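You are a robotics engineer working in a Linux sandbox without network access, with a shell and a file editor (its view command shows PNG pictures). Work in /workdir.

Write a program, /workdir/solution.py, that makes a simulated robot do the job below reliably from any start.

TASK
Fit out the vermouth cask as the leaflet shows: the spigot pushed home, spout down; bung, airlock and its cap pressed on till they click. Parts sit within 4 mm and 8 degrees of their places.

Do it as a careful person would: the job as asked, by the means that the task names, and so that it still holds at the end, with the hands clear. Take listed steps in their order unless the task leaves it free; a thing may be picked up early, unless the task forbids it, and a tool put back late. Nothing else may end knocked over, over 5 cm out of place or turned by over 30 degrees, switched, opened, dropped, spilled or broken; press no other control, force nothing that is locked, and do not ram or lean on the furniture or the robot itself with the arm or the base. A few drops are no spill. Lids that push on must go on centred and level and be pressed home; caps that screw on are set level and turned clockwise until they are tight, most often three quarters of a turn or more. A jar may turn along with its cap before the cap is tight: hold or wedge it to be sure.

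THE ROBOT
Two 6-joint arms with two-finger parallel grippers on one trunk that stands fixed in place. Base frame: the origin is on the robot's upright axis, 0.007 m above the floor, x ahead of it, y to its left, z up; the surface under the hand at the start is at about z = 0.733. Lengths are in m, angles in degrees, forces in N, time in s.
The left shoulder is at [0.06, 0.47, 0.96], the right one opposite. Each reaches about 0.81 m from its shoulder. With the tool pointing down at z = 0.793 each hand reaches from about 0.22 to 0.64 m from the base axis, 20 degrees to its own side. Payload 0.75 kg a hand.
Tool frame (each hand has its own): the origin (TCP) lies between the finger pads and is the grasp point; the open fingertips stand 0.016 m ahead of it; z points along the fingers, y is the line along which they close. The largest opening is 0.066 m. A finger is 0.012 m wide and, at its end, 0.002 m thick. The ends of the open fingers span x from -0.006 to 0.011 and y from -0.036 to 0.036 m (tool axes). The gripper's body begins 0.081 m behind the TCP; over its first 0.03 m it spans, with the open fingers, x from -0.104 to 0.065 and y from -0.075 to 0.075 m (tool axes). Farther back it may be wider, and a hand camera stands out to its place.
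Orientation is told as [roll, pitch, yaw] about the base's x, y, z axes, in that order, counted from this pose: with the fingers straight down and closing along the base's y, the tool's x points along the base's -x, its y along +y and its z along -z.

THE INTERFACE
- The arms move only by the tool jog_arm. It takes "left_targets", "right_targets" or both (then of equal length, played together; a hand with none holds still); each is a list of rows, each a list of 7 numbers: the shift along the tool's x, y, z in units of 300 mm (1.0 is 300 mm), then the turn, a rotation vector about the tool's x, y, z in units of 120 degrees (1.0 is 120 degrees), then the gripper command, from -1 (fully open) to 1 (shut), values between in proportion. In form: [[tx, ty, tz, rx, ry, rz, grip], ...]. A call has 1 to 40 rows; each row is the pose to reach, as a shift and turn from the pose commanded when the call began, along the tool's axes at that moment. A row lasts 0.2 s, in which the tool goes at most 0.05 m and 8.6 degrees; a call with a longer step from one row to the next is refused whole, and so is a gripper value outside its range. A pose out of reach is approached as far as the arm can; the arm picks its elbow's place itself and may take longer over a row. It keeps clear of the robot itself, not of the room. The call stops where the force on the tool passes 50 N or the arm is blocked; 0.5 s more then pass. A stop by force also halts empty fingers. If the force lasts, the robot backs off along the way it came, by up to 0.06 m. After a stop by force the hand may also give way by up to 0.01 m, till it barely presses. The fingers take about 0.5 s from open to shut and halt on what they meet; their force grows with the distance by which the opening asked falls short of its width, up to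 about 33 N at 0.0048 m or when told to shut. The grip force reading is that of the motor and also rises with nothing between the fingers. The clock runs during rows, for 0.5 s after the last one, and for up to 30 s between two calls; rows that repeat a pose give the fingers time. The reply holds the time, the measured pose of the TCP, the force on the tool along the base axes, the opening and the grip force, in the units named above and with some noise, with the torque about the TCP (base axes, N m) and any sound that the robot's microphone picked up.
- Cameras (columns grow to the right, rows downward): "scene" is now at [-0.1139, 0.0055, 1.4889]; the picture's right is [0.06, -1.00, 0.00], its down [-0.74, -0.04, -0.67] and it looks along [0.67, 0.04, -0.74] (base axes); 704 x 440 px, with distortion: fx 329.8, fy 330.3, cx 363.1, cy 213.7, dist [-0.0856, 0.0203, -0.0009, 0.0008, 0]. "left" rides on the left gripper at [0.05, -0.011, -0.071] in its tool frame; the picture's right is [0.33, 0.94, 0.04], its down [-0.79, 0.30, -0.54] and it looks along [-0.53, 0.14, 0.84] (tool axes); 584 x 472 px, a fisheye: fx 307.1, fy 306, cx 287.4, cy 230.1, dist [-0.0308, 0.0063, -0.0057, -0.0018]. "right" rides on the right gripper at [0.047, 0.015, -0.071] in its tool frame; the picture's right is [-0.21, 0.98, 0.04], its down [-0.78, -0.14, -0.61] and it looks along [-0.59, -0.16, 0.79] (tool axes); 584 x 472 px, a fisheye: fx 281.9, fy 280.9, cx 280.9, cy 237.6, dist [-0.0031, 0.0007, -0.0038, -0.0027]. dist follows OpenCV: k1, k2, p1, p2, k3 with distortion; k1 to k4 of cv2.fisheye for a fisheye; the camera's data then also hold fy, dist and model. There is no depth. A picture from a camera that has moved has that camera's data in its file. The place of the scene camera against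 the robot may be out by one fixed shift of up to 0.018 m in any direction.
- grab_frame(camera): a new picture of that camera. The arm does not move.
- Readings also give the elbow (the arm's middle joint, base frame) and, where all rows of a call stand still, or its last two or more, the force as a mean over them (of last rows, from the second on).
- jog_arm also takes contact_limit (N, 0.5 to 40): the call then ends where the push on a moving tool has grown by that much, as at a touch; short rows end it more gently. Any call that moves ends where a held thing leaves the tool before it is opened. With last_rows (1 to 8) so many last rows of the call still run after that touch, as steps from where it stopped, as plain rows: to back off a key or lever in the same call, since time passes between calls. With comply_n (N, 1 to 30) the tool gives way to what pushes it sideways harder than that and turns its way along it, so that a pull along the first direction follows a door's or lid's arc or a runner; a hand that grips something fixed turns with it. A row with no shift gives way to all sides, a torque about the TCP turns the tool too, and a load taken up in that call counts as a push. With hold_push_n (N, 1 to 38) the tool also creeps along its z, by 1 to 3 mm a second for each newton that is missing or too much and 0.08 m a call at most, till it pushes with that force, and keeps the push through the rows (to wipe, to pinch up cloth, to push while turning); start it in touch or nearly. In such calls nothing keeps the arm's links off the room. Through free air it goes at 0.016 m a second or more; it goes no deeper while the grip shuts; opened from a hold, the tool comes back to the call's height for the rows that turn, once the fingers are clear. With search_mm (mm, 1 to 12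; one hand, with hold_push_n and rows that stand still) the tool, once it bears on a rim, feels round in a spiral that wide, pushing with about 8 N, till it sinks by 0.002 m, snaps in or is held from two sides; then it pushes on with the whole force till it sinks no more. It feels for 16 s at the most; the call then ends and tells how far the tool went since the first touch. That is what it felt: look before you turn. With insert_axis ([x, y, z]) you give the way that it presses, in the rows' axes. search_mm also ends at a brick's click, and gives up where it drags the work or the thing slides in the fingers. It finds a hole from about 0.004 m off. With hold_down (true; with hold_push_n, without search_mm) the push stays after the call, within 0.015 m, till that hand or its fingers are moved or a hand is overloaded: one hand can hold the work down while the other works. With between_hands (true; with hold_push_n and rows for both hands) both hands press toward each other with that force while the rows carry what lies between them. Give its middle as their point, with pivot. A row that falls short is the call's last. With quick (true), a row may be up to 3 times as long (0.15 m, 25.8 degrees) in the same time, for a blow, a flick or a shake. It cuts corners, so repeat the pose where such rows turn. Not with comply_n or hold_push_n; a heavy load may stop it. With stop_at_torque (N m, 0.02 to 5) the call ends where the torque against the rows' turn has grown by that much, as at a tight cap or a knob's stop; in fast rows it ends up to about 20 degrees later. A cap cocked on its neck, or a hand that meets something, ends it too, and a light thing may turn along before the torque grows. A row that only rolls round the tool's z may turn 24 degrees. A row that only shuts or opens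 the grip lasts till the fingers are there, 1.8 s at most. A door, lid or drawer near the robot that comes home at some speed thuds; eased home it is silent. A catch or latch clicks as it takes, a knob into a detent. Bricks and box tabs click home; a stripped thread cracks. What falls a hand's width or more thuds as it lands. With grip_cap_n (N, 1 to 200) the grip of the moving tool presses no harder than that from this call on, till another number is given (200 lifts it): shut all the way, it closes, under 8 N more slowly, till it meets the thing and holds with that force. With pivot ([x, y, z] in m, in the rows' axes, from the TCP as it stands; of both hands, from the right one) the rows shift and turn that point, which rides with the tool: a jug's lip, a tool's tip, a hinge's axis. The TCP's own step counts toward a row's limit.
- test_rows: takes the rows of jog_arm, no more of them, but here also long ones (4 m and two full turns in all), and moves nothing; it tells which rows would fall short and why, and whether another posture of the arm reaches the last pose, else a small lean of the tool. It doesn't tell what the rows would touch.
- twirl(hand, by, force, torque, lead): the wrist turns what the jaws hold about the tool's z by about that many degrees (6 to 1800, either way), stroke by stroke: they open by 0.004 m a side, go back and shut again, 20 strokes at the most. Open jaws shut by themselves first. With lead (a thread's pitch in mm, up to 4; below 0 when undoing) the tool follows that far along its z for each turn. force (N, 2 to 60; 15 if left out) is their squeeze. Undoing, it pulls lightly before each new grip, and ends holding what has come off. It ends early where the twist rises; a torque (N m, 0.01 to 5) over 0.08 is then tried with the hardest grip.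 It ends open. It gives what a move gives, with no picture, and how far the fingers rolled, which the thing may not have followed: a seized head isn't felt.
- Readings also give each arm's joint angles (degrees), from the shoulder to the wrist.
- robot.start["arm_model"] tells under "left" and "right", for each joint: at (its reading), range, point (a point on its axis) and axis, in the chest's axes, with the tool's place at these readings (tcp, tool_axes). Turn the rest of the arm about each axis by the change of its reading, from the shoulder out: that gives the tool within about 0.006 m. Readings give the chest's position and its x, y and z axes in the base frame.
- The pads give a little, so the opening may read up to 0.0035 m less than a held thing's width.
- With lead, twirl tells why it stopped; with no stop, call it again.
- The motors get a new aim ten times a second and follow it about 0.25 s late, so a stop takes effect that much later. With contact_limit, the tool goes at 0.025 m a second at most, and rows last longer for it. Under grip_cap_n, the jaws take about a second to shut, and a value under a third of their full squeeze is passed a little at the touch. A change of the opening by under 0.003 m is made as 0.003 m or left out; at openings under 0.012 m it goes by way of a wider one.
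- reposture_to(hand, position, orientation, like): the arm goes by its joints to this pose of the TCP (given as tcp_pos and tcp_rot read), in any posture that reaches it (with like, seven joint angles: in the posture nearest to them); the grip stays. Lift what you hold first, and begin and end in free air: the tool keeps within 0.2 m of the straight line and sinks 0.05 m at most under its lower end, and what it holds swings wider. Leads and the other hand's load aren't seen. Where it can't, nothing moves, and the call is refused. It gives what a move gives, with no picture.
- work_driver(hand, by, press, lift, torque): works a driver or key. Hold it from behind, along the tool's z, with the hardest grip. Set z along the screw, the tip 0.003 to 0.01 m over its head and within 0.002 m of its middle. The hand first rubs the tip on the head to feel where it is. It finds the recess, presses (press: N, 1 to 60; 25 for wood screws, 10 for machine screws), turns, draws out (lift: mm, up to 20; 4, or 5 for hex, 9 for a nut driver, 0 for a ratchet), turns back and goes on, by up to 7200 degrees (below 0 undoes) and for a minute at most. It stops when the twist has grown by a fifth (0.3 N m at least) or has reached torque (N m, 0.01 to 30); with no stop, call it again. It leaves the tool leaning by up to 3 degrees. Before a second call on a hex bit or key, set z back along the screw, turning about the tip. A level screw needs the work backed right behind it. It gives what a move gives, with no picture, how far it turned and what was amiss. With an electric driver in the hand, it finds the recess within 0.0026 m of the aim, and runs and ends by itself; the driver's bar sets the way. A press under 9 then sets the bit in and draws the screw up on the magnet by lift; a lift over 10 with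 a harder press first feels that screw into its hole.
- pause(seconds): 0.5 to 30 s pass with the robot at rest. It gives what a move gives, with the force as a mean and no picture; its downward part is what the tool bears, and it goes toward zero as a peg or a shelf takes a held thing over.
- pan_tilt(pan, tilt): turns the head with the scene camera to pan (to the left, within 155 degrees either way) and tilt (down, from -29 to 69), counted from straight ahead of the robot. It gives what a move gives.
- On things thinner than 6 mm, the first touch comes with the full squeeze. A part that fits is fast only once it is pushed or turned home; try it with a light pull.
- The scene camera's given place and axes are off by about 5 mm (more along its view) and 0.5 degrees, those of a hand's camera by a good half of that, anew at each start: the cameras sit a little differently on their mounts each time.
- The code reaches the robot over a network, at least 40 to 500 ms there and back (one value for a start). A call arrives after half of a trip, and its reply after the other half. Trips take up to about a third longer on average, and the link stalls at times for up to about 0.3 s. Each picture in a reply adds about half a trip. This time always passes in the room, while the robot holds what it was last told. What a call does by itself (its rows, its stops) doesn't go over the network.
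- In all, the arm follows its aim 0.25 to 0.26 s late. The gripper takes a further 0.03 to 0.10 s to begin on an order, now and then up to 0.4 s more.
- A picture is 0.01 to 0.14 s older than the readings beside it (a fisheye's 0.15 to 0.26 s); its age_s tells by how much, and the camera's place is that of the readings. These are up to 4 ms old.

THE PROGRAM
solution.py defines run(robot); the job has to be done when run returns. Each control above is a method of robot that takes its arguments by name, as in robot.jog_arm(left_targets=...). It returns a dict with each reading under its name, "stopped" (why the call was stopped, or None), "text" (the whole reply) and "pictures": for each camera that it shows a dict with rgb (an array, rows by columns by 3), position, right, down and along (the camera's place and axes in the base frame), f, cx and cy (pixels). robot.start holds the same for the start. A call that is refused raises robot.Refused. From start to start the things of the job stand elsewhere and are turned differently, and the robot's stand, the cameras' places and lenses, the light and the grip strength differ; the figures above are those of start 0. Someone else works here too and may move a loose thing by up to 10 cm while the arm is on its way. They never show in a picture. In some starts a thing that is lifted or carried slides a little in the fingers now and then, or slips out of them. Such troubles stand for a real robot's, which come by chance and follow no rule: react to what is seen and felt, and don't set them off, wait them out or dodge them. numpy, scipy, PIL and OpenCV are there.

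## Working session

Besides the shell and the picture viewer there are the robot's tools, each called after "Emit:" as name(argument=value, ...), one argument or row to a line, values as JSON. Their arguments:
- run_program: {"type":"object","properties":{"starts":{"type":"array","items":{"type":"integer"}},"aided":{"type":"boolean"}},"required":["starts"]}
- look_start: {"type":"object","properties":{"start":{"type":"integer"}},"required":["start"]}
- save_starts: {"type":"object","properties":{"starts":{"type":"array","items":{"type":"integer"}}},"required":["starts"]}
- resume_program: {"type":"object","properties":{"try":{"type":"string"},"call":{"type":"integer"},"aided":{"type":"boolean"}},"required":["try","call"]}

Start 0 reads:
t: 0.0
left_tcp_pos: [0.3332, 0.1213, 1.0283]
left_tcp_rot: [0.8, 0.5, 0.0]
left_ft_force: [-0.4, 1.0, 0.2]
left_wrist_torque: [-0.03, -0.03, -0.05]
left_gripper_width: 0.066
left_grip_force: 0.0
left_joint angles: [52.0, 17.3, 0.0, 72.8, -0.1, 90.8, 51.9]
left_elbow: [0.1499, 0.355, 1.229]
right_tcp_pos: [0.3718, -0.1922, 1.0286]
right_tcp_rot: [-0.6, 0.5, 0.1]
right_ft_force: [-0.2, 0.0, -1.3]
right_wrist_torque: [0.05, -0.06, 0.0]
right_gripper_width: 0.066
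right_grip_force: 0.1
right_joint angles: [41.7, 12.1, 0.0, 80.4, -0.1, 88.4, 41.6]
right_elbow: [0.1502, -0.3891, 1.241]
chest position: [-0.0001, -0.0001, 0.9602]
chest axes: [[1.0, 0.0, 0.0], [0.0, 1.0, 0.0], [0.0, 0.0, 1.0]]
head pan, tilt: [3.4, 48.0]
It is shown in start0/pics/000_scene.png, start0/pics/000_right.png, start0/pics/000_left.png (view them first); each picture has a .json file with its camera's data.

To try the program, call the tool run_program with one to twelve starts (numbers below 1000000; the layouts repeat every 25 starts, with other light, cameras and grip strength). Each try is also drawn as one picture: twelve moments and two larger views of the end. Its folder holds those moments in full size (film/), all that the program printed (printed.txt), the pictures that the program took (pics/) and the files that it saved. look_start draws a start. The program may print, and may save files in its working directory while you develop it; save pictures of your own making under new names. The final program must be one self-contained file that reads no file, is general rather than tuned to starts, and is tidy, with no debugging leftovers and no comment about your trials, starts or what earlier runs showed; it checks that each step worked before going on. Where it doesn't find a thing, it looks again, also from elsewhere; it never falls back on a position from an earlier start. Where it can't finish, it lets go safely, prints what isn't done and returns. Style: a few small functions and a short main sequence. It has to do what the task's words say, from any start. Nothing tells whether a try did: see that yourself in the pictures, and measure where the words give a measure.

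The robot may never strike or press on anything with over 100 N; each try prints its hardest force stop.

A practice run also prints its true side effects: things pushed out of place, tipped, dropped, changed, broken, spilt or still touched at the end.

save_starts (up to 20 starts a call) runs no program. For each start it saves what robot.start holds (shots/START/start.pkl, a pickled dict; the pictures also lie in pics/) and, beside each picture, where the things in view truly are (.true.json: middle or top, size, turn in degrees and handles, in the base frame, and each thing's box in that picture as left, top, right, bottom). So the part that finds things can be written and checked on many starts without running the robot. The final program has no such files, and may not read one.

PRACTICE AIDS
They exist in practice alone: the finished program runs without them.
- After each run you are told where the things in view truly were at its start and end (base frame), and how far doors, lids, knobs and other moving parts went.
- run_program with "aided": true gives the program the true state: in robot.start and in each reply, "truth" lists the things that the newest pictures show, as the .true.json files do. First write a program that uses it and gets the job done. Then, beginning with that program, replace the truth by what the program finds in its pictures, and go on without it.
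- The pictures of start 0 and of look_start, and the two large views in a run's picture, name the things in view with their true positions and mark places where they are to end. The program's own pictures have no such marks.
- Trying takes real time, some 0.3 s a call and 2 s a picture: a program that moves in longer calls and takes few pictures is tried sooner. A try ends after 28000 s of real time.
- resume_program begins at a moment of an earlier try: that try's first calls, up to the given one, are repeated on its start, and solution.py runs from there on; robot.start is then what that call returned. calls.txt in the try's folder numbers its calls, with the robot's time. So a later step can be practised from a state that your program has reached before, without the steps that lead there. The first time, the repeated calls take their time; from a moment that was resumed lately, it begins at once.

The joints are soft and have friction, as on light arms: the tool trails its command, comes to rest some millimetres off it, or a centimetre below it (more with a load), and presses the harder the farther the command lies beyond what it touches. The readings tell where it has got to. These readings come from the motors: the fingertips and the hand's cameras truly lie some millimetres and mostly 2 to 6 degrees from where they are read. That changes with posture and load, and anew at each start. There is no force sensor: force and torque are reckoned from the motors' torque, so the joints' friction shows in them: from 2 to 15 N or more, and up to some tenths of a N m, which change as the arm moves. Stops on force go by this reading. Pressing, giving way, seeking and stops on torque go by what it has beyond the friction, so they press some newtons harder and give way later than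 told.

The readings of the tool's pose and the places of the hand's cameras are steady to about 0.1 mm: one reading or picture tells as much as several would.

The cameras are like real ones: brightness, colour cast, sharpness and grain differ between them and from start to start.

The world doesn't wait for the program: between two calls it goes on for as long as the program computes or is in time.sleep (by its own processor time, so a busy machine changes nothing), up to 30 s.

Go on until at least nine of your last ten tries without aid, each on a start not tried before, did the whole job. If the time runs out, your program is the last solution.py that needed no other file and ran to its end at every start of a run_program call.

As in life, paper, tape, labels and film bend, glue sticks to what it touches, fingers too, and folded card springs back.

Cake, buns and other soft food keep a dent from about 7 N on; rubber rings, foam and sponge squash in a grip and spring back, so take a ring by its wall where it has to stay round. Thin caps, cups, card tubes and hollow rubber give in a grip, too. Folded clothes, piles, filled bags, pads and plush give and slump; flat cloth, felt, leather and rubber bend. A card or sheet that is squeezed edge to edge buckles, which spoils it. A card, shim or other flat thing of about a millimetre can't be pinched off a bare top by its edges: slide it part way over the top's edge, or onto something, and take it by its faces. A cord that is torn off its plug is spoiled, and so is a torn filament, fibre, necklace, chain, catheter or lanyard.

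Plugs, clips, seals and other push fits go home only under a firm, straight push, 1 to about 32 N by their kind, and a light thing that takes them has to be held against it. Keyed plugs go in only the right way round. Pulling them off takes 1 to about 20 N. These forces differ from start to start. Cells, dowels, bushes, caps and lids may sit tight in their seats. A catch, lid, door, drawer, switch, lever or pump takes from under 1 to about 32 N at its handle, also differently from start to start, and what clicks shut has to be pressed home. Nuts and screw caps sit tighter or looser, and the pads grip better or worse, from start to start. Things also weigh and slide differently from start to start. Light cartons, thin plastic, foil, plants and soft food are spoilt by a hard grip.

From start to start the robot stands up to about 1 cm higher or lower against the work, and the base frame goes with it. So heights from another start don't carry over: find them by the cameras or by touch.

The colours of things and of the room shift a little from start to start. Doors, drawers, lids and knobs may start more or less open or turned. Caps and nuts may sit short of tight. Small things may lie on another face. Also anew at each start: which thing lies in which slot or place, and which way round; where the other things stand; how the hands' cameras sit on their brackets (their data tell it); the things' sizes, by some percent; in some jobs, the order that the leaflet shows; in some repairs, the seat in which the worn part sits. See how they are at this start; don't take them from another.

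```bash
cd /workdir; ls -laR . | head -50; for f in start0/pics/*.json; do echo $f; cat $f; echo; done; nproc; free -g; python3 -c "import cv2, scipy, numpy; print(cv2.__version__, scipy.__version__, numpy.__version__)"; pip list 2>/dev/null
```

```text
.:
total 16
drwxr-xr-x  4 agent agent 4096 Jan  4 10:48 .
drwxr-xr-x 22 root  root  4096 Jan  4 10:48 ..
drwxr-xr-x  2 agent agent 4096 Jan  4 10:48 pics
drwxr-xr-x  3 agent agent 4096 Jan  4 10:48 start0

./pics:
total 8
drwxr-xr-x 2 agent agent 4096 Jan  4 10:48 .
drwxr-xr-x 4 agent agent 4096 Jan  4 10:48 ..

./start0:
total 12
drwxr-xr-x 3 agent agent 4096 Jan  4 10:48 .
drwxr-xr-x 4 agent agent 4096 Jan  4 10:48 ..
drwxr-xr-x 2 agent agent 4096 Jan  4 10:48 pics

./start0/pics:
total 1276
drwxr-xr-x 2 agent agent   4096 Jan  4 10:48 .
drwxr-xr-x 3 agent agent   4096 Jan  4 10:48 ..
-rw-r--r-- 1 agent agent    277 Jan  1  1970 000_left.json
-rw-r--r-- 1 agent agent 362017 Jan  1  1970 000_left.png
-rw-r--r-- 1 agent agent    279 Jan  1  1970 000_right.json
-rw-r--r-- 1 agent agent 421765 Jan  1  1970 000_right.png
-rw-r--r-- 1 agent agent    277 Jan  1  1970 000_scene.json
-rw-r--r-- 1 agent agent 496322 Jan  1  1970 000_scene.png
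start0/pics/000_left.json
{"position": [0.2836, 0.1101, 1.1002], "right": [-0.3243, 0.9456, -0.0266], "down": [0.7907, 0.2864, 0.5412], "along": [0.5194, 0.1545, -0.8405], "f": 307.1, "cx": 287.4, "cy": 230.1, "fy": 306.0, "dist": [-0.0308, 0.0063, -0.0057, -0.0018], "model": "fisheye", "age_s": 0.229}
start0/pics/000_right.json
{"position": [0.3244, -0.1758, 1.1007], "right": [0.2069, 0.9767, -0.0559], "down": [0.7844, -0.1315, 0.6062], "along": [0.5847, -0.1692, -0.7934], "f": 281.9, "cx": 280.9, "cy": 237.6, "fy": 280.9, "dist": [-0.0031, 0.0007, -0.0038, -0.0027], "model": "fisheye", "age_s": 0.237}
start0/pics/000_scene.json
{"position": [-0.1139, 0.0055, 1.4889], "right": [0.0592, -0.9982, 0.0], "down": [-0.7417, -0.044, -0.6692], "along": [0.6681, 0.0396, -0.7431], "f": 329.8, "cx": 363.1, "cy": 213.7, "fy": 330.3, "dist": [-0.0856, 0.0203, -0.0009, 0.0008, 0], "model": "radial", "age_s": 0.019}
2
               total        used        free      shared  buff/cache   available
Mem:               3           0           3           0           0           3
Swap:              0           0           0
4.12.0 1.16.1 2.3.5
```

View /workdir/start0/pics/000_scene.png

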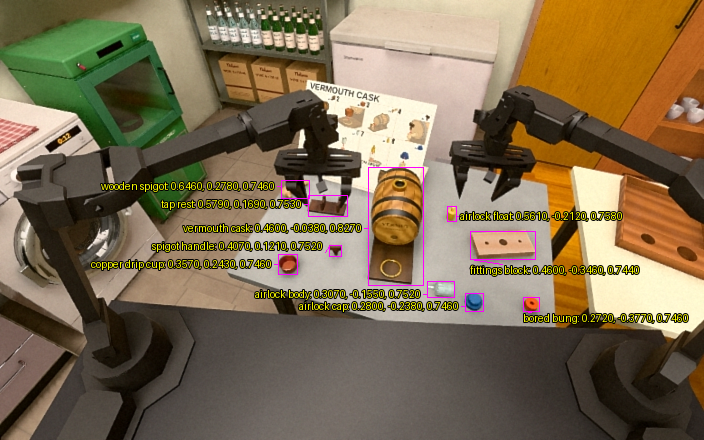

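View /workdir/start0/pics/000_right.png

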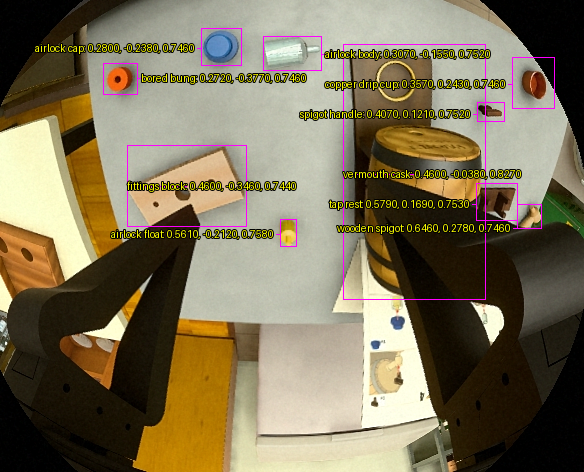

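View /workdir/start0/pics/000_left.png

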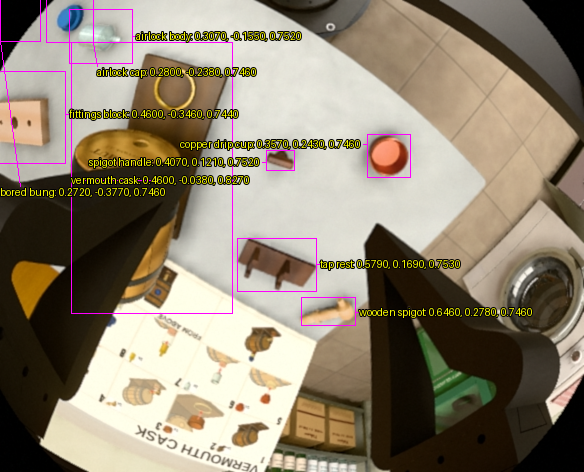

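Emit:
save_starts(
  starts=[0,1,2,3,4,5,6,7,8,9,10,11,12,13,14,15,16,17,18,19],
)

```text
shots/0: start.pkl, pics/000_scene.true.json, pics/000_right.true.json, pics/000_left.true.json
shots/1: start.pkl, pics/000_scene.true.json, pics/000_right.true.json, pics/000_left.true.json
shots/2: start.pkl, 
shots/3: start.pkl, pics/000_scene.true.json, pics/000_right.true.json, pics/000_left.true.json
shots/4: start.pkl, pics/000_scene.true.json, pics/000_right.true.json, pics/000_left.true.json
shots/5: start.pkl, pics/000_scene.true.json, pics/000_right.true.json, pics/000_left.true.json
shots/6: start.pkl, pics/000_scene.true.json, pics/000_right.true.json, pics/000_left.true.json
shots/7: start.pkl, pics/000_scene.true.json, pics/000_right.true.json, pics/000_left.true.json
shots/8: start.pkl, pics/000_scene.true.json, pics/000_right.true.json, pics/000_left.true.json
shots/9: start.pkl, pics/000_scene.true.json, pics/000_right.true.json, pics/000_left.true.json
shots/10: start.pkl, pics/000_scene.true.json, pics/000_right.true.json, pics/000_left.true.json
shots/11: start.pkl, pics/000_scene.true.json, pics/000_right.true.json, pics/000_left.true.json
shots/12: start.pkl, pics/000_scene.true.json, pics/000_right.true.json, pics/000_left.true.json
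shots/13: start.pkl, pics/000_scene.true.json, pics/000_right.true.json, pics/000_left.true.json
shots/14: start.pkl, pics/000_scene.true.json, pics/000_right.true.json, pics/000_left.true.json
shots/15: start.pkl, pics/000_scene.true.json, pics/000_right.true.json, pics/000_left.true.json
start 16: the simulator could not run this start; take another
shots/17: start.pkl, pics/000_scene.true.json, pics/000_right.true.json, pics/000_left.true.json
shots/18: start.pkl, pics/000_scene.true.json, pics/000_right.true.json, pics/000_left.true.json
shots/19: start.pkl, pics/000_scene.true.json, pics/000_right.true.json, pics/000_left.true.json
```

Emit:
look_start(
  start=1,
)

```text
t: 0.0
left_tcp_pos: [0.3274, 0.136, 1.0363]
left_tcp_rot: [0.7, 0.4, 0.0]
left_ft_force: [-0.2, -1.1, -0.7]
left_wrist_torque: [-0.04, 0.0, 0.01]
left_gripper_width: 0.066
left_grip_force: 0.1
left_joint angles: [51.3, 14.0, 0.0, 76.1, 0.0, 90.7, 51.3]
left_elbow: [0.142, 0.368, 1.237]
right_tcp_pos: [0.4006, -0.237, 1.0367]
right_tcp_rot: [-0.3, 0.5, 0.1]
right_ft_force: [-0.2, -0.3, 0.0]
right_wrist_torque: [-0.01, 0.02, 0.01]
right_gripper_width: 0.066
right_grip_force: 0.0
right_joint angles: [34.3, 10.9, 0.0, 80.4, 0.1, 89.3, 34.2]
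right_elbow: [0.1552, -0.405, 1.243]
chest position: [0.0, -0.0, 0.96]
chest axes: [[1.0, 0.0, 0.0], [0.0, 1.0, 0.0], [0.0, 0.0, 1.0]]
head pan, tilt: [2.2, 58.9]
pictures: runs/002_start1/pics/000_scene.png, runs/002_start1/pics/000_right.png, runs/002_start1/pics/000_left.png
```

```bash
cd /workdir; ls -R shots/0 shots/2 runs; cat shots/0/pics/000_scene.true.json; echo; python3 -c "
import pickle
d=pickle.load(open('shots/0/start.pkl','rb'))
for k,v in d.items():
    if k=='pictures':
        for c,p in v.items(): print(c,{a:(b if a!='rgb' else b.shape) for a,b in p.items()})
    else: print(k,v)
"
```

```text
runs:
002_start1

runs/002_start1:
pics

runs/002_start1/pics:
000_left.json
000_left.png
000_right.json
000_right.png
000_scene.json
000_scene.png

shots/0:
pics
start.pkl

shots/0/pics:
000_left.json
000_left.png
000_left.true.json
000_right.json
000_right.png
000_right.true.json
000_scene.json
000_scene.png
000_scene.true.json

shots/2:
pics
start.pkl

shots/2/pics:
000_left.json
000_left.png
000_right.json
000_right.png
000_scene.json
000_scene.png
{"time_s": 0.0, "things": [{"name": "vermouth cask", "centre": [0.46, -0.038, 0.827], "size": [0.137, 0.265, 0.187], "yaw": -94.0, "tilt": 0, "foot_top_z": [0.733, 0.92], "box": [368, 167, 423, 285]}, {"name": "wooden spigot", "centre": [0.646, 0.278, 0.746], "size": [0.026, 0.093, 0.042], "yaw": -48.0, "tilt": 90, "foot_top_z": [0.732, 0.759], "box": [281, 180, 309, 198]}, {"name": "spigot handle", "centre": [0.407, 0.121, 0.752], "size": [0.032, 0.017, 0.038], "yaw": -90.0, "tilt": 0, "foot_top_z": [0.733, 0.772], "box": [329, 245, 341, 256]}, {"name": "copper drip cup", "centre": [0.357, 0.243, 0.746], "size": [0.05, 0.05, 0.025], "yaw": 59.0, "tilt": 0, "foot_top_z": [0.733, 0.759], "box": [278, 254, 297, 274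]}, {"name": "airlock float", "centre": [0.561, -0.212, 0.758], "size": [0.024, 0.024, 0.049], "yaw": -90.0, "tilt": 0, "foot_top_z": [0.733, 0.782], "box": [447, 206, 456, 221]}, {"name": "bored bung", "centre": [0.272, -0.377, 0.746], "size": [0.032, 0.032, 0.025], "yaw": -157.0, "tilt": 0, "foot_top_z": [0.733, 0.758], "box": [523, 297, 539, 311]}, {"name": "airlock body", "centre": [0.307, -0.155, 0.752], "size": [0.036, 0.036, 0.063], "yaw": 87.0, "tilt": 90, "foot_top_z": [0.733, 0.77], "box": [427, 281, 454, 297]}, {"name": "airlock cap", "centre": [0.28, -0.238, 0.746], "size": [0.043, 0.043, 0.025], "yaw": 161.0, "tilt": 0, "foot_top_z": [0.733, 0.758], "box": [465, 293, 483, 311]}, {"name": "fittings block", "centre": [0.46, -0.346, 0.744], "size": [0.162, 0.076, 0.021], "yaw": -83.0, "tilt": 0, "foot_top_z": [0.733, 0.754], "box": [470, 231, 535, 259]}, {"name": "tap rest", "centre": [0.579, 0.169, 0.753], "size": [0.114, 0.048, 0.039], "yaw": -97.0, "tilt": 0, "foot_top_z": [0.733, 0.772], "box": [308, 195, 347, 216]}]}
stopped None
text t: 0.0
left_tcp_pos: [0.3332, 0.1213, 1.0283]
left_tcp_rot: [0.8, 0.5, 0.0]
left_ft_force: [-0.4, 1.0, 0.2]
left_wrist_torque: [-0.03, -0.03, -0.05]
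left_gripper_width: 0.066
left_grip_force: 0.0
left_joint angles: [52.0, 17.3, 0.0, 72.8, -0.1, 90.8, 51.9]
left_elbow: [0.1499, 0.355, 1.229]
right_tcp_pos: [0.3718, -0.1922, 1.0286]
right_tcp_rot: [-0.6, 0.5, 0.1]
right_ft_force: [-0.2, 0.0, -1.3]
right_wrist_torque: [0.05, -0.06, 0.0]
right_gripper_width: 0.066
right_grip_force: 0.1
right_joint angles: [41.7, 12.1, 0.0, 80.4, -0.1, 88.4, 41.6]
right_elbow: [0.1502, -0.3891, 1.241]
chest position: [-0.0001, -0.0001, 0.9602]
chest axes: [[1.0, 0.0, 0.0], [0.0, 1.0, 0.0], [0.0, 0.0, 1.0]]
head pan, tilt: [3.4, 48.0]
t 0.0
left_tcp_pos [0.3332, 0.1213, 1.0283]
left_tcp_rot [0.8, 0.5, 0.0]
left_ft_force [-0.4, 1.0, 0.2]
left_wrist_torque [-0.03, -0.03, -0.05]
left_gripper_width 0.066
left_grip_force 0.0
left_joint angles [52.0, 17.3, 0.0, 72.8, -0.1, 90.8, 51.9]
left_elbow [0.1499, 0.355, 1.229]
right_tcp_pos [0.3718, -0.1922, 1.0286]
right_tcp_rot [-0.6, 0.5, 0.1]
right_ft_force [-0.2, 0.0, -1.3]
right_wrist_torque [0.05, -0.06, 0.0]
right_gripper_width 0.066
right_grip_force 0.1
right_joint angles [41.7, 12.1, 0.0, 80.4, -0.1, 88.4, 41.6]
right_elbow [0.1502, -0.3891, 1.241]
chest position [-0.0001, -0.0001, 0.9602]
chest axes [[1.0, 0.0, 0.0], [0.0, 1.0, 0.0], [0.0, 0.0, 1.0]]
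head pan, tilt [3.4, 48.0]
scene {'position': array([-0.1139,  0.0055,  1.4889]), 'right': array([ 0.0592, -0.9982,  0.    ]), 'down': array([-0.7417, -0.044 , -0.6692]), 'along': array([ 0.6681,  0.0396, -0.7431]), 'f': 329.8, 'cx': 363.1, 'cy': 213.7, 'fy': 330.3, 'dist': array([-0.0856,  0.0203, -0.0009,  0.0008,  0.    ]), 'model': 'radial', 'age_s': 0.019, 'rgb': (440, 704, 3)}
right {'position': array([ 0.3244, -0.1758,  1.1007]), 'right': array([ 0.2069,  0.9767, -0.0559]), 'down': array([ 0.7844, -0.1315,  0.6062]), 'along': array([ 0.5847, -0.1692, -0.7934]), 'f': 281.9, 'cx': 280.9, 'cy': 237.6, 'fy': 280.9, 'dist': array([-0.0031,  0.0007, -0.0038, -0.0027]), 'model': 'fisheye', 'age_s': 0.237, 'rgb': (472, 584, 3)}
left {'position': array([0.2836, 0.1101, 1.1002]), 'right': array([-0.3243,  0.9456, -0.0266]), 'down': array([0.7907, 0.2864, 0.5412]), 'along': array([ 0.5194,  0.1545, -0.8405]), 'f': 307.1, 'cx': 287.4, 'cy': 230.1, 'fy': 306.0, 'dist': array([-0.0308,  0.0063, -0.0057, -0.0018]), 'model': 'fisheye', 'age_s': 0.229, 'rgb': (472, 584, 3)}
arm_model {'left': {'at': [51.96, 17.32, 0.0, 72.81, -0.06, 90.78, 51.87], 'range': [[-175.0, 175.0], [-104.0, 70.0], [0.0, 0.0], [2.0, 178.0], [-175.0, 175.0], [-105.0, 126.0], [-175.0, 175.0]], 'point': [[0.06, 0.47, -0.048], [0.06, 0.47, 0.0], [0.06, 0.47, 0.0], [0.15, 0.3549, 0.2687], [0.2733, 0.1974, 0.2682], [0.3349, 0.1186, 0.268], [0.334, 0.12, 0.1633]], 'axis': [[0.0, 0.0, -1.0], [0.7876, 0.6162, 0.0], [0.0, 0.0, 0.0], [0.7876, 0.6162, 0.0], [-0.6162, 0.7876, 0.0022], [0.7876, 0.6162, 0.0011], [0.0089, -0.0132, 0.9999]], 'slides': [False, False, False, False, False, False, False], 'tcp': [0.3332, 0.1212, 0.0683], 'tool_axes': [[-1.0, 0.0007, 0.0081], [0.0008, 0.9999, 0.0132], [-0.0081, 0.0132, -0.9999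]]}, 'right': {'at': [41.74, 12.07, 0.0, 80.35, -0.07, 88.44, 41.63], 'range': [[-175.0, 175.0], [-104.0, 70.0], [0.0, 0.0], [2.0, 178.0], [-175.0, 175.0], [-105.0, 126.0], [-175.0, 175.0]], 'point': [[0.06, -0.47, -0.0481], [0.06, -0.47, 0.0], [0.06, -0.47, 0.0], [0.1503, -0.3895, 0.2809], [0.2994, -0.2564, 0.2725], [0.3739, -0.1899, 0.2683], [0.3728, -0.1911, 0.1635]], 'axis': [[0.0, 0.0, 1.0], [-0.6658, 0.7462, 0.0], [0.0, 0.0, 0.0], [-0.6658, 0.7462, 0.0], [0.7455, 0.6652, -0.0422], [-0.6658, 0.7461, -0.0013], [-0.0103, -0.0109, -0.9999]], 'slides': [False, False, False, False, False, False, False], 'tcp': [0.3719, -0.1921, 0.0685], 'tool_axes': [[-1.0, -0.0012, 0.0095], [-0.0013, 0.9999, -0.0109], [-0.0095, -0.0109, -0.9999]]}}
```

View /workdir/runs/002_start1/pics/000_scene.png

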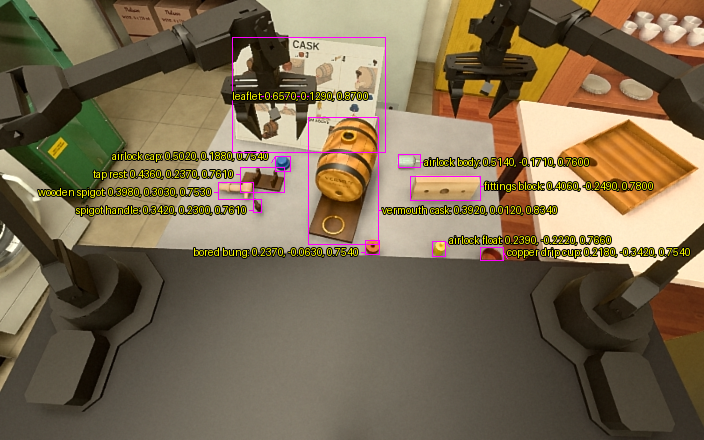

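Emit:
save_starts(
  starts=[20,21,22,23,24,25,26,27,28,29,30,31,32,33,34,35,36,37,38,41],
)

```text
shots/20: start.pkl, pics/000_scene.true.json, pics/000_right.true.json, pics/000_left.true.json
shots/21: start.pkl, pics/000_scene.true.json, pics/000_right.true.json, pics/000_left.true.json
shots/22: start.pkl, pics/000_scene.true.json, pics/000_right.true.json, pics/000_left.true.json
shots/23: start.pkl, pics/000_scene.true.json, pics/000_right.true.json, pics/000_left.true.json
shots/24: start.pkl, pics/000_scene.true.json, pics/000_right.true.json, pics/000_left.true.json
shots/25: start.pkl, pics/000_scene.true.json, pics/000_right.true.json, pics/000_left.true.json
shots/26: start.pkl, pics/000_scene.true.json, pics/000_right.true.json, pics/000_left.true.json
shots/27: start.pkl, 
shots/28: start.pkl, pics/000_scene.true.json, pics/000_right.true.json, pics/000_left.true.json
shots/29: start.pkl, pics/000_scene.true.json, pics/000_right.true.json, pics/000_left.true.json
shots/30: start.pkl, pics/000_scene.true.json, pics/000_right.true.json, pics/000_left.true.json
shots/31: start.pkl, pics/000_scene.true.json, pics/000_right.true.json, pics/000_left.true.json
shots/32: start.pkl, pics/000_scene.true.json, pics/000_right.true.json, pics/000_left.true.json
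shots/33: start.pkl, pics/000_scene.true.json, pics/000_right.true.json, pics/000_left.true.json
shots/34: start.pkl, pics/000_scene.true.json, pics/000_right.true.json, pics/000_left.true.json
shots/35: start.pkl, pics/000_scene.true.json, pics/000_right.true.json, pics/000_left.true.json
shots/36: start.pkl, pics/000_scene.true.json, pics/000_right.true.json, pics/000_left.true.json
shots/37: start.pkl, pics/000_scene.true.json, pics/000_right.true.json, pics/000_left.true.json
shots/38: start.pkl, pics/000_scene.true.json, pics/000_right.true.json, pics/000_left.true.json
start 41: the simulator could not run this start; take another
```

```bash
cd /workdir; mkdir -p dev; cat > dev/tab.py <<'E'
import json,glob,os
rows={}
for s in sorted(map(int,os.listdir('shots'))):
    T={}
    for f in glob.glob(f'shots/{s}/pics/*.true.json'):
        for t in json.load(open(f))['things']: T[t['name']]=t
    for n,t in T.items(): rows.setdefault(n,[]).append((s,t))
for n,l in rows.items():
    print('==',n)
    for s,t in l:
        if s<27: print(s,t['centre'],t['size'],t['yaw'],t['tilt'],t['foot_top_z'],{k:v for k,v in t.items() if k not in('name','centre','size','yaw','tilt','foot_top_z','box')} or '')
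E
python3 dev/tab.py | tr -d ' ' | head -300
python3 -c "
from PIL import Image
import os
S=[s for s in range(25) if s!=16]
for k in range(4):
    im=Image.new('RGB',(1408,1320))
    for i,s in enumerate(S[k*6:k*6+6]):
        im.paste(Image.open(f'shots/{s}/pics/000_scene.png'),((i%2)*704,(i//2)*440))
    im.save(f'dev/m{k}.jpg',quality=90)
"
```

```text
==vermouthcask
0[0.46,-0.038,0.827][0.137,0.265,0.187]-94.00[0.733,0.92]
1[0.392,0.012,0.834][0.135,0.261,0.184]-103.00[0.742,0.926]
3[0.459,0.181,0.828][0.138,0.267,0.188]-109.00[0.733,0.922]
4[0.332,0.129,0.832][0.137,0.264,0.186]-103.00[0.739,0.925]
5[0.341,0.093,0.843][0.136,0.263,0.185]-81.00[0.75,0.935]
6[0.379,0.101,0.836][0.152,0.293,0.206]-87.00[0.733,0.939]
7[0.347,0.111,0.834][0.152,0.294,0.208]-98.00[0.73,0.938]
8[0.405,0.203,0.84][0.155,0.298,0.21]-91.00[0.735,0.945]
9[0.44,0.154,0.836][0.145,0.28,0.198]-105.00[0.737,0.935]
10[0.492,0.091,0.84][0.145,0.28,0.197]-89.00[0.742,0.939]
11[0.394,0.13,0.833][0.141,0.273,0.193]-70.00[0.737,0.93]
12[0.381,0.04,0.837][0.146,0.281,0.198]-79.00[0.738,0.937]
13[0.426,0.184,0.838][0.149,0.289,0.203]-95.00[0.736,0.94]
14[0.347,0.046,0.837][0.137,0.265,0.187]180.00[0.743,0.931]
15[0.406,0.202,0.833][0.137,0.265,0.187]-72.00[0.74,0.926]
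17[0.411,0.058,0.851][0.155,0.299,0.211]-79.00[0.746,0.956]
18[0.397,-0.001,0.839][0.146,0.281,0.198]-105.00[0.739,0.938]
19[0.35,0.024,0.833][0.143,0.276,0.195]-82.00[0.735,0.93]
20[0.393,0.057,0.837][0.151,0.292,0.206]-94.00[0.734,0.94]
21[0.347,0.179,0.841][0.145,0.28,0.198]-88.00[0.742,0.94]
22[0.481,0.104,0.845][0.146,0.282,0.199]-87.00[0.746,0.945]
23[0.462,0.053,0.838][0.138,0.266,0.187]-91.00[0.744,0.931]
24[0.409,0.057,0.838][0.136,0.263,0.185]-102.00[0.745,0.93]
25[0.46,-0.038,0.827][0.137,0.265,0.187]-94.00[0.733,0.92]
26[0.392,0.012,0.834][0.135,0.261,0.184]-103.00[0.742,0.926]
==woodenspigot
0[0.646,0.278,0.746][0.026,0.093,0.042]-48.090[0.732,0.759]
1[0.398,0.303,0.753][0.025,0.092,0.041]-14.069[0.73,0.775]
3[0.428,0.385,0.746][0.026,0.094,0.042]53.090[0.732,0.76]
4[0.262,0.382,0.752][0.026,0.092,0.042]-178.090[0.738,0.765]
5[0.387,0.251,0.762][0.026,0.092,0.042]24.090[0.749,0.776]
6[0.451,0.38,0.746][0.028,0.103,0.046]84.090[0.731,0.761]
7[0.295,0.346,0.744][0.029,0.103,0.047]75.090[0.729,0.759]
8[0.51,0.485,0.749][0.029,0.105,0.047]-36.090[0.733,0.764]
9[0.545,0.283,0.754][0.027,0.098,0.044]-116.034[0.713,0.795]
10[0.479,0.355,0.755][0.027,0.098,0.044]-95.090[0.74,0.769]
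11[0.415,0.278,0.75][0.027,0.096,0.043]-152.090[0.736,0.764]
12[0.441,0.279,0.751][0.027,0.099,0.045]50.090[0.737,0.766]
13[0.502,0.357,0.75][0.028,0.101,0.046]79.090[0.735,0.765]
14[0.381,0.354,0.756][0.026,0.093,0.042]167.090[0.742,0.769]
15[0.351,0.349,0.752][0.026,0.093,0.042]-35.090[0.738,0.766]
17[0.569,0.241,0.759][0.029,0.105,0.047]-49.090[0.744,0.775]
18[0.576,0.149,0.753][0.027,0.099,0.045]-114.090[0.738,0.767]
19[0.457,0.146,0.748][0.027,0.097,0.044]-155.090[0.734,0.763]
20[0.329,0.319,0.748][0.028,0.102,0.046]116.090[0.733,0.763]
21[0.368,0.501,0.755][0.027,0.098,0.044]4.090[0.74,0.769]
22[0.637,0.43,0.757][0.027,0.099,0.045]-74.071[0.734,0.781]
23[0.573,0.177,0.756][0.026,0.093,0.042]178.090[0.743,0.77]
24[0.391,0.15,0.757][0.025,0.092,0.042]163.090[0.744,0.771]
25[0.643,0.282,0.746][0.026,0.093,0.042]-46.090[0.732,0.759]
26[0.398,0.298,0.753][0.025,0.092,0.041]-18.071[0.731,0.774]
==spigothandle
0[0.407,0.121,0.752][0.032,0.017,0.038]-90.00[0.733,0.772]
1[0.342,0.23,0.761][0.032,0.017,0.038]36.00[0.742,0.78]
3[0.256,-0.026,0.753][0.033,0.017,0.038]122.00[0.733,0.772]
4[0.593,-0.083,0.758][0.032,0.017,0.038]102.00[0.739,0.777]
5[0.557,-0.067,0.769][0.032,0.017,0.038]95.00[0.75,0.788]
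6[0.271,-0.229,0.754][0.036,0.019,0.042]108.00[0.733,0.775]
7[0.38,-0.244,0.751][0.036,0.019,0.042]113.00[0.73,0.773]
8[0.289,-0.095,0.756][0.036,0.019,0.043]-59.00[0.735,0.778]
9[0.249,-0.203,0.757][0.034,0.018,0.04]-159.00[0.737,0.777]
10[0.31,-0.222,0.762][0.034,0.018,0.04]-18.00[0.742,0.782]
11[0.474,-0.044,0.757][0.033,0.018,0.039]176.00[0.737,0.776]
12[0.274,-0.223,0.758][0.034,0.018,0.04]65.00[0.738,0.779]
13[0.559,-0.174,0.757][0.035,0.019,0.042]12.00[0.736,0.778]
14[0.32,-0.237,0.763][0.032,0.017,0.038]3.00[0.743,0.782]
15[0.414,0.094,0.759][0.032,0.017,0.038]125.00[0.74,0.778]
17[0.435,-0.205,0.767][0.037,0.019,0.043]51.00[0.746,0.789]
18[0.323,-0.2,0.76][0.034,0.018,0.04]22.00[0.739,0.78]
19[0.284,-0.142,0.755][0.034,0.018,0.04]63.00[0.735,0.775]
20[0.525,-0.132,0.755][0.036,0.019,0.042]-19.00[0.734,0.776]
21[0.573,-0.202,0.762][0.034,0.018,0.04]-164.00[0.742,0.782]
22[0.467,-0.001,0.766][0.034,0.018,0.041]-129.00[0.746,0.786]
23[0.448,-0.117,0.763][0.032,0.017,0.038]94.00[0.744,0.782]
24[0.316,-0.124,0.764][0.032,0.017,0.038]-13.00[0.745,0.783]
25[0.407,0.121,0.752][0.032,0.017,0.038]-90.00[0.733,0.772]
26[0.342,0.23,0.761][0.032,0.017,0.038]36.00[0.742,0.78]
==copperdripcup
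0[0.357,0.243,0.746][0.05,0.05,0.025]59.00[0.733,0.759]
1[0.218,-0.342,0.754][0.049,0.049,0.025]-88.00[0.742,0.767]
3[0.605,0.344,0.746][0.05,0.05,0.025]-3.00[0.733,0.759]
4[0.314,-0.15,0.752][0.049,0.049,0.025]-25.00[0.739,0.764]
5[0.235,0.371,0.762][0.049,0.049,0.025]175.00[0.75,0.775]
6[0.327,-0.047,0.746][0.055,0.055,0.028]138.00[0.733,0.76]
7[0.253,0.361,0.744][0.055,0.055,0.028]-137.00[0.73,0.758]
8[0.325,0.411,0.749][0.056,0.056,0.028]-138.00[0.735,0.763]
9[0.333,0.412,0.75][0.052,0.052,0.027]-108.00[0.737,0.764]
10[0.506,0.265,0.755][0.052,0.052,0.027]-20.00[0.742,0.768]
11[0.237,0.408,0.75][0.051,0.051,0.026]155.00[0.737,0.763]
12[0.286,0.324,0.751][0.053,0.053,0.027]-38.00[0.738,0.765]
13[0.25,0.43,0.75][0.054,0.054,0.027]-131.00[0.736,0.764]
14[0.273,0.309,0.756][0.05,0.05,0.025]9.00[0.743,0.769]
15[0.284,0.459,0.752][0.049,0.049,0.025]-103.00[0.74,0.765]
17[0.303,0.215,0.76][0.056,0.056,0.028]32.00[0.746,0.774]
18[0.304,0.171,0.753][0.053,0.053,0.027]22.00[0.739,0.766]
19[0.25,0.198,0.749][0.052,0.052,0.026]-85.00[0.735,0.762]
20[0.337,-0.216,0.748][0.055,0.055,0.028]145.00[0.734,0.762]
21[0.458,0.318,0.755][0.052,0.052,0.027]137.00[0.742,0.769]
22[0.439,-0.087,0.759][0.053,0.053,0.027]122.00[0.746,0.773]
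23[0.503,-0.073,0.757][0.05,0.05,0.025]-63.00[0.744,0.769]
24[0.518,0.236,0.758][0.049,0.049,0.025]57.00[0.745,0.77]
25[0.357,0.243,0.746][0.05,0.05,0.025]59.00[0.733,0.759]
26[0.218,-0.342,0.754][0.049,0.049,0.025]-88.00[0.742,0.767]
==airlockfloat
0[0.561,-0.212,0.758][0.024,0.024,0.049]-90.00[0.733,0.782]
1[0.239,-0.222,0.766][0.024,0.024,0.048]152.00[0.742,0.79]
3[0.366,0.026,0.758][0.024,0.024,0.049]120.00[0.734,0.782]
4[0.263,-0.045,0.764][0.024,0.024,0.048]-17.00[0.739,0.788]
5[0.299,-0.025,0.774][0.024,0.024,0.048]-168.00[0.75,0.798]
6[0.569,-0.174,0.759][0.026,0.026,0.054]-72.00[0.733,0.786]
7[0.344,-0.281,0.757][0.026,0.026,0.054]62.00[0.73,0.784]
8[0.371,0.069,0.762][0.027,0.027,0.055]-144.00[0.735,0.79]
9[0.337,-0.005,0.763][0.025,0.025,0.051]57.00[0.737,0.788]
10[0.418,-0.108,0.767][0.025,0.025,0.051]-38.00[0.742,0.793]
11[0.363,-0.057,0.762][0.025,0.025,0.05]43.00[0.737,0.787]
12[0.349,-0.216,0.764][0.025,0.025,0.052]-45.00[0.738,0.79]
13[0.614,0.116,0.763][0.026,0.026,0.053]-139.00[0.736,0.789]
14[0.613,-0.064,0.768][0.024,0.024,0.049]-93.00[0.743,0.792]
15[0.632,-0.082,0.764][0.024,0.024,0.049]-140.00[0.74,0.788]
17[0.395,-0.293,0.773][0.027,0.027,0.055]-138.00[0.746,0.8]
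18[0.424,-0.119,0.765][0.025,0.025,0.052]-146.00[0.74,0.791]
19[0.348,-0.085,0.761][0.025,0.025,0.051]-145.00[0.735,0.786]
20[0.372,-0.102,0.761][0.026,0.026,0.053]-106.00[0.734,0.788]
21[0.376,-0.187,0.768][0.025,0.025,0.051]104.00[0.742,0.793]
22[0.358,-0.025,0.772][0.025,0.025,0.052]-179.00[0.746,0.798]
23[0.374,-0.32,0.768][0.024,0.024,0.049]31.00[0.744,0.793]
24[0.37,-0.1,0.769][0.024,0.024,0.048]75.00[0.745,0.793]
25[0.561,-0.212,0.758][0.024,0.024,0.049]-90.00[0.733,0.782]
26[0.239,-0.222,0.766][0.024,0.024,0.048]152.00[0.742,0.79]
==boredbung
0[0.272,-0.377,0.746][0.032,0.032,0.025]-157.00[0.733,0.758]
1[0.237,-0.063,0.754][0.032,0.032,0.024]136.00[0.742,0.766]
3[0.447,-0.264,0.746][0.033,0.033,0.025]168.00[0.734,0.758]
4[0.473,-0.242,0.752][0.032,0.032,0.025]-54.00[0.739,0.764]
5[0.445,-0.213,0.762][0.032,0.032,0.025]-86.00[0.75,0.775]
6[0.535,-0.108,0.746][0.036,0.036,0.027]-137.00[0.733,0.76]
7[0.227,-0.215,0.744][0.036,0.036,0.028]-169.00[0.73,0.758]
8[0.431,-0.207,0.749][0.036,0.036,0.028]3.00[0.735,0.763]
9[0.395,0.008,0.75][0.034,0.034,0.026]-102.00[0.737,0.763]
10[0.334,-0.121,0.755][0.034,0.034,0.026]137.00[0.742,0.768]
11[0.61,-0.171,0.75][0.033,0.033,0.026]125.00[0.737,0.763]
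12[0.54,-0.1,0.751][0.034,0.034,0.026]3.00[0.738,0.764]
13[0.441,0.012,0.75][0.035,0.035,0.027]-49.00[0.736,0.763]
14[0.202,-0.276,0.756][0.032,0.032,0.025]-91.00[0.743,0.768]
15[0.48,-0.164,0.752][0.032,0.032,0.025]180.00[0.74,0.764]
17[0.349,-0.213,0.76][0.037,0.037,0.028]68.00[0.746,0.774]
18[0.197,-0.172,0.753][0.034,0.034,0.026]79.00[0.739,0.766]
19[0.33,-0.191,0.748][0.034,0.034,0.026]-179.00[0.735,0.761]
20[0.351,-0.292,0.748][0.036,0.036,0.027]86.00[0.734,0.762]
21[0.33,0.044,0.755][0.034,0.034,0.026]-56.00[0.742,0.768]
22[0.507,-0.27,0.759][0.034,0.034,0.026]-176.00[0.746,0.772]
23[0.389,-0.173,0.756][0.032,0.032,0.025]-1.00[0.744,0.769]
24[0.457,-0.062,0.757][0.032,0.032,0.025]-99.00[0.745,0.77]
25[0.272,-0.377,0.746][0.032,0.032,0.025]-157.00[0.733,0.758]
26[0.237,-0.063,0.754][0.032,0.032,0.024]136.00[0.742,0.766]
==airlockbody
0[0.307,-0.155,0.752][0.036,0.036,0.063]87.090[0.733,0.77]
1[0.514,-0.171,0.76][0.036,0.036,0.062]-89.090[0.742,0.778]
3[0.48,0.03,0.752][0.036,0.036,0.063]131.090[0.733,0.77]
4[0.324,-0.266,0.757][0.036,0.036,0.063]21.090[0.739,0.775]
5[0.227,-0.156,0.768][0.036,0.036,0.062]104.090[0.75,0.786]
6[0.428,-0.255,0.757][0.04,0.04,0.069]-117.099[0.727,0.787]
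7[0.42,-0.023,0.75][0.04,0.04,0.07]-42.090[0.73,0.77]
8[0.593,0.025,0.755][0.041,0.041,0.071]49.090[0.735,0.776]
9[0.236,-0.066,0.756][0.038,0.038,0.067]121.090[0.737,0.775]
10[0.249,-0.212,0.761][0.038,0.038,0.066]66.090[0.742,0.78]
12[0.333,-0.091,0.757][0.038,0.038,0.067]-179.090[0.738,0.777]
13[0.452,-0.067,0.756][0.039,0.039,0.069]125.090[0.736,0.776]
14[0.498,-0.016,0.762][0.036,0.036,0.063]-50.090[0.743,0.78]
15[0.296,-0.048,0.758][0.036,0.036,0.063]174.090[0.74,0.776]
17[0.315,-0.083,0.766][0.041,0.041,0.071]45.090[0.746,0.786]
18[0.374,-0.383,0.759][0.038,0.038,0.067]126.090[0.739,0.778]
19[0.315,-0.255,0.754][0.038,0.038,0.065]-157.090[0.735,0.773]
20[0.299,-0.113,0.754][0.04,0.04,0.069]-142.090[0.734,0.774]
21[0.255,-0.14,0.761][0.038,0.038,0.067]-38.090[0.742,0.78]
22[0.358,-0.098,0.765][0.039,0.039,0.067]-100.090[0.746,0.784]
23[0.637,-0.082,0.762][0.036,0.036,0.063]133.090[0.744,0.78]
24[0.298,-0.28,0.763][0.036,0.036,0.062]-72.090[0.745,0.781]
25[0.307,-0.155,0.752][0.036,0.036,0.063]87.090[0.733,0.77]
26[0.514,-0.171,0.76][0.036,0.036,0.062]-89.090[0.742,0.778]
==airlockcap
0[0.28,-0.238,0.746][0.043,0.043,0.025]161.00[0.733,0.758]
1[0.502,0.188,0.754][0.042,0.042,0.024]28.00[0.742,0.766]
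3[0.347,-0.155,0.746][0.043,0.043,0.025]153.00[0.733,0.758]
4[0.22,0.311,0.752][0.043,0.043,0.025]-38.00[0.739,0.764]
5[0.374,-0.153,0.762][0.043,0.043,0.025]26.00[0.75,0.775]
6[0.315,0.241,0.746][0.047,0.047,0.027]0.00[0.733,0.76]
7[0.321,-0.148,0.744][0.048,0.048,0.028]80.00[0.73,0.758]
8[0.366,-0.214,0.749][0.048,0.048,0.028]-87.00[0.735,0.763]
9[0.547,0.011,0.75][0.045,0.045,0.026]-51.00[0.737,0.763]
10[0.657,-0.174,0.755][0.045,0.045,0.026]-177.00[0.742,0.768]
11[0.406,-0.211,0.75][0.044,0.044,0.026]-89.00[0.737,0.763]
12[0.529,-0.331,0.751][0.046,0.046,0.026]-108.00[0.738,0.764]
13[0.33,0.02,0.75][0.047,0.047,0.027]37.00[0.736,0.763]
14[0.295,-0.307,0.756][0.043,0.043,0.025]-60.00[0.743,0.768]
15[0.386,-0.128,0.752][0.043,0.043,0.025]-120.00[0.74,0.764]
17[0.493,-0.067,0.76][0.048,0.048,0.028]30.00[0.746,0.774]
18[0.266,-0.296,0.753][0.046,0.046,0.026]-159.00[0.739,0.766]
19[0.464,-0.306,0.748][0.045,0.045,0.026]-95.00[0.735,0.761]
20[0.523,0.218,0.748][0.047,0.047,0.027]86.00[0.734,0.762]
21[0.594,0.071,0.755][0.045,0.045,0.026]-128.00[0.742,0.768]
22[0.384,0.32,0.759][0.046,0.046,0.026]96.00[0.746,0.772]
23[0.33,0.171,0.756][0.043,0.043,0.025]48.00[0.744,0.769]
24[0.407,-0.305,0.757][0.042,0.042,0.025]-156.00[0.745,0.77]
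25[0.28,-0.238,0.746][0.043,0.043,0.025]161.00[0.733,0.758]
26[0.502,0.188,0.754][0.042,0.042,0.024]28.00[0.742,0.766]
==fittingsblock
0[0.46,-0.346,0.744][0.162,0.076,0.021]-83.00[0.733,0.754]
1[0.406,-0.249,0.78][0.16,0.075,0.021]-88.090[0.742,0.817]
3[0.496,-0.154,0.744][0.163,0.077,0.021]-65.00[0.734,0.755]
4[0.477,-0.091,0.75][0.161,0.076,0.021]-52.00[0.739,0.76]
5[0.483,-0.092,0.76][0.161,0.076,0.021]-81.00[0.75,0.771]
6[0.441,-0.144,0.744][0.179,0.084,0.023]-85.00[0.733,0.756]
7[0.456,-0.173,0.742][0.18,0.085,0.023]-91.0180[0.73,0.753]
8[0.497,-0.112,0.747][0.182,0.086,0.024]-45.00[0.735,0.759]
9[0.494,-0.175,0.748][0.171,0.081,0.022]-121.00[0.737,0.759]
10[0.541,-0.211,0.753][0.171,0.081,0.022]-79.00[0.742,0.764]
11[0.586,-0.045,0.748][0.167,0.079,0.022]-71.00[0.737,0.759]
12[0.476,-0.225,0.749][0.172,0.081,0.022]-112.00[0.738,0.76]
13[0.559,-0.051,0.748][0.176,0.083,0.023]-78.00[0.736,0.759]
14[0.419,-0.267,0.782][0.162,0.076,0.021]-151.090[0.744,0.82]
15[0.504,-0.043,0.75][0.162,0.076,0.021]-62.00[0.74,0.761]
17[0.53,-0.219,0.757][0.183,0.086,0.024]97.0180[0.746,0.769]
18[0.428,-0.254,0.751][0.172,0.081,0.022]-136.00[0.739,0.762]
19[0.476,-0.166,0.746][0.169,0.079,0.022]-101.00[0.736,0.757]
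20[0.443,-0.179,0.746][0.178,0.084,0.023]-94.00[0.734,0.757]
21[0.481,-0.045,0.782][0.172,0.081,0.022]-110.090[0.742,0.823]
22[0.558,-0.126,0.757][0.172,0.081,0.022]-79.00[0.746,0.768]
23[0.526,-0.218,0.754][0.162,0.076,0.021]-84.00[0.744,0.765]
24[0.428,-0.181,0.783][0.161,0.076,0.021]-96.090[0.745,0.821]
25[0.46,-0.346,0.744][0.162,0.076,0.021]-83.00[0.733,0.754]
26[0.406,-0.249,0.78][0.16,0.075,0.021]-88.090[0.742,0.817]
==taprest
0[0.579,0.169,0.753][0.114,0.048,0.039]-97.00[0.733,0.772]
1[0.436,0.237,0.761][0.113,0.047,0.039]-99.00[0.742,0.781]
3[0.525,0.323,0.753][0.115,0.048,0.039]-100.00[0.733,0.773]
4[0.338,0.299,0.759][0.114,0.047,0.039]-136.00[0.739,0.778]
5[0.385,0.371,0.769][0.113,0.047,0.039]-56.00[0.75,0.789]
7[0.446,0.333,0.752][0.127,0.053,0.043]-57.00[0.73,0.774]
8[0.418,0.379,0.757][0.129,0.054,0.044]-136.00[0.735,0.779]
9[0.495,0.318,0.758][0.121,0.05,0.041]-107.00[0.737,0.778]
11[0.311,0.349,0.757][0.118,0.049,0.04]-99.00[0.737,0.777]
12[0.489,0.225,0.759][0.121,0.051,0.042]-92.00[0.738,0.78]
13[0.444,0.432,0.758][0.125,0.052,0.043]-85.00[0.736,0.779]
14[0.486,0.225,0.763][0.115,0.048,0.039]-90.00[0.743,0.783]
17[0.411,0.27,0.768][0.129,0.054,0.044]-108.00[0.746,0.79]
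18[0.438,0.254,0.76][0.121,0.051,0.042]-147.00[0.739,0.781]
19[0.375,0.274,0.756][0.119,0.05,0.041]-133.00[0.735,0.776]
20[0.423,0.247,0.756][0.126,0.052,0.043]-127.00[0.734,0.777]
21[0.365,0.353,0.763][0.121,0.05,0.041]-79.00[0.742,0.783]
23[0.523,0.294,0.763][0.115,0.048,0.039]-81.00[0.744,0.783]
24[0.422,0.32,0.765][0.113,0.047,0.039]-45.00[0.745,0.784]
25[0.579,0.169,0.753][0.114,0.048,0.039]-97.00[0.733,0.772]
26[0.437,0.236,0.761][0.113,0.047,0.039]-99.00[0.742,0.781]
==leaflet
1[0.657,0.129,0.87][0.406,0.186,0.256]-100.00[0.742,0.998]
5[0.553,0.363,0.878][0.405,0.186,0.256]-81.00[0.75,1.006]
7[0.662,0.213,0.856][0.397,0.182,0.251]-93.00[0.73,0.981]
8[0.687,0.3,0.866][0.414,0.19,0.262]-85.00[0.735,0.997]
11[0.524,0.431,0.873][0.431,0.198,0.273]-58.00[0.737,1.01]
19[0.602,0.309,0.877][0.447,0.205,0.282]-80.00[0.735,1.018]
20[0.69,0.168,0.858][0.39,0.179,0.246]-98.00[0.734,0.981]
24[0.688,0.191,0.87][0.397,0.182,0.251]-93.00[0.745,0.996]
26[0.657,0.129,0.87][0.406,0.186,0.256]-100.00[0.742,0.998]
```

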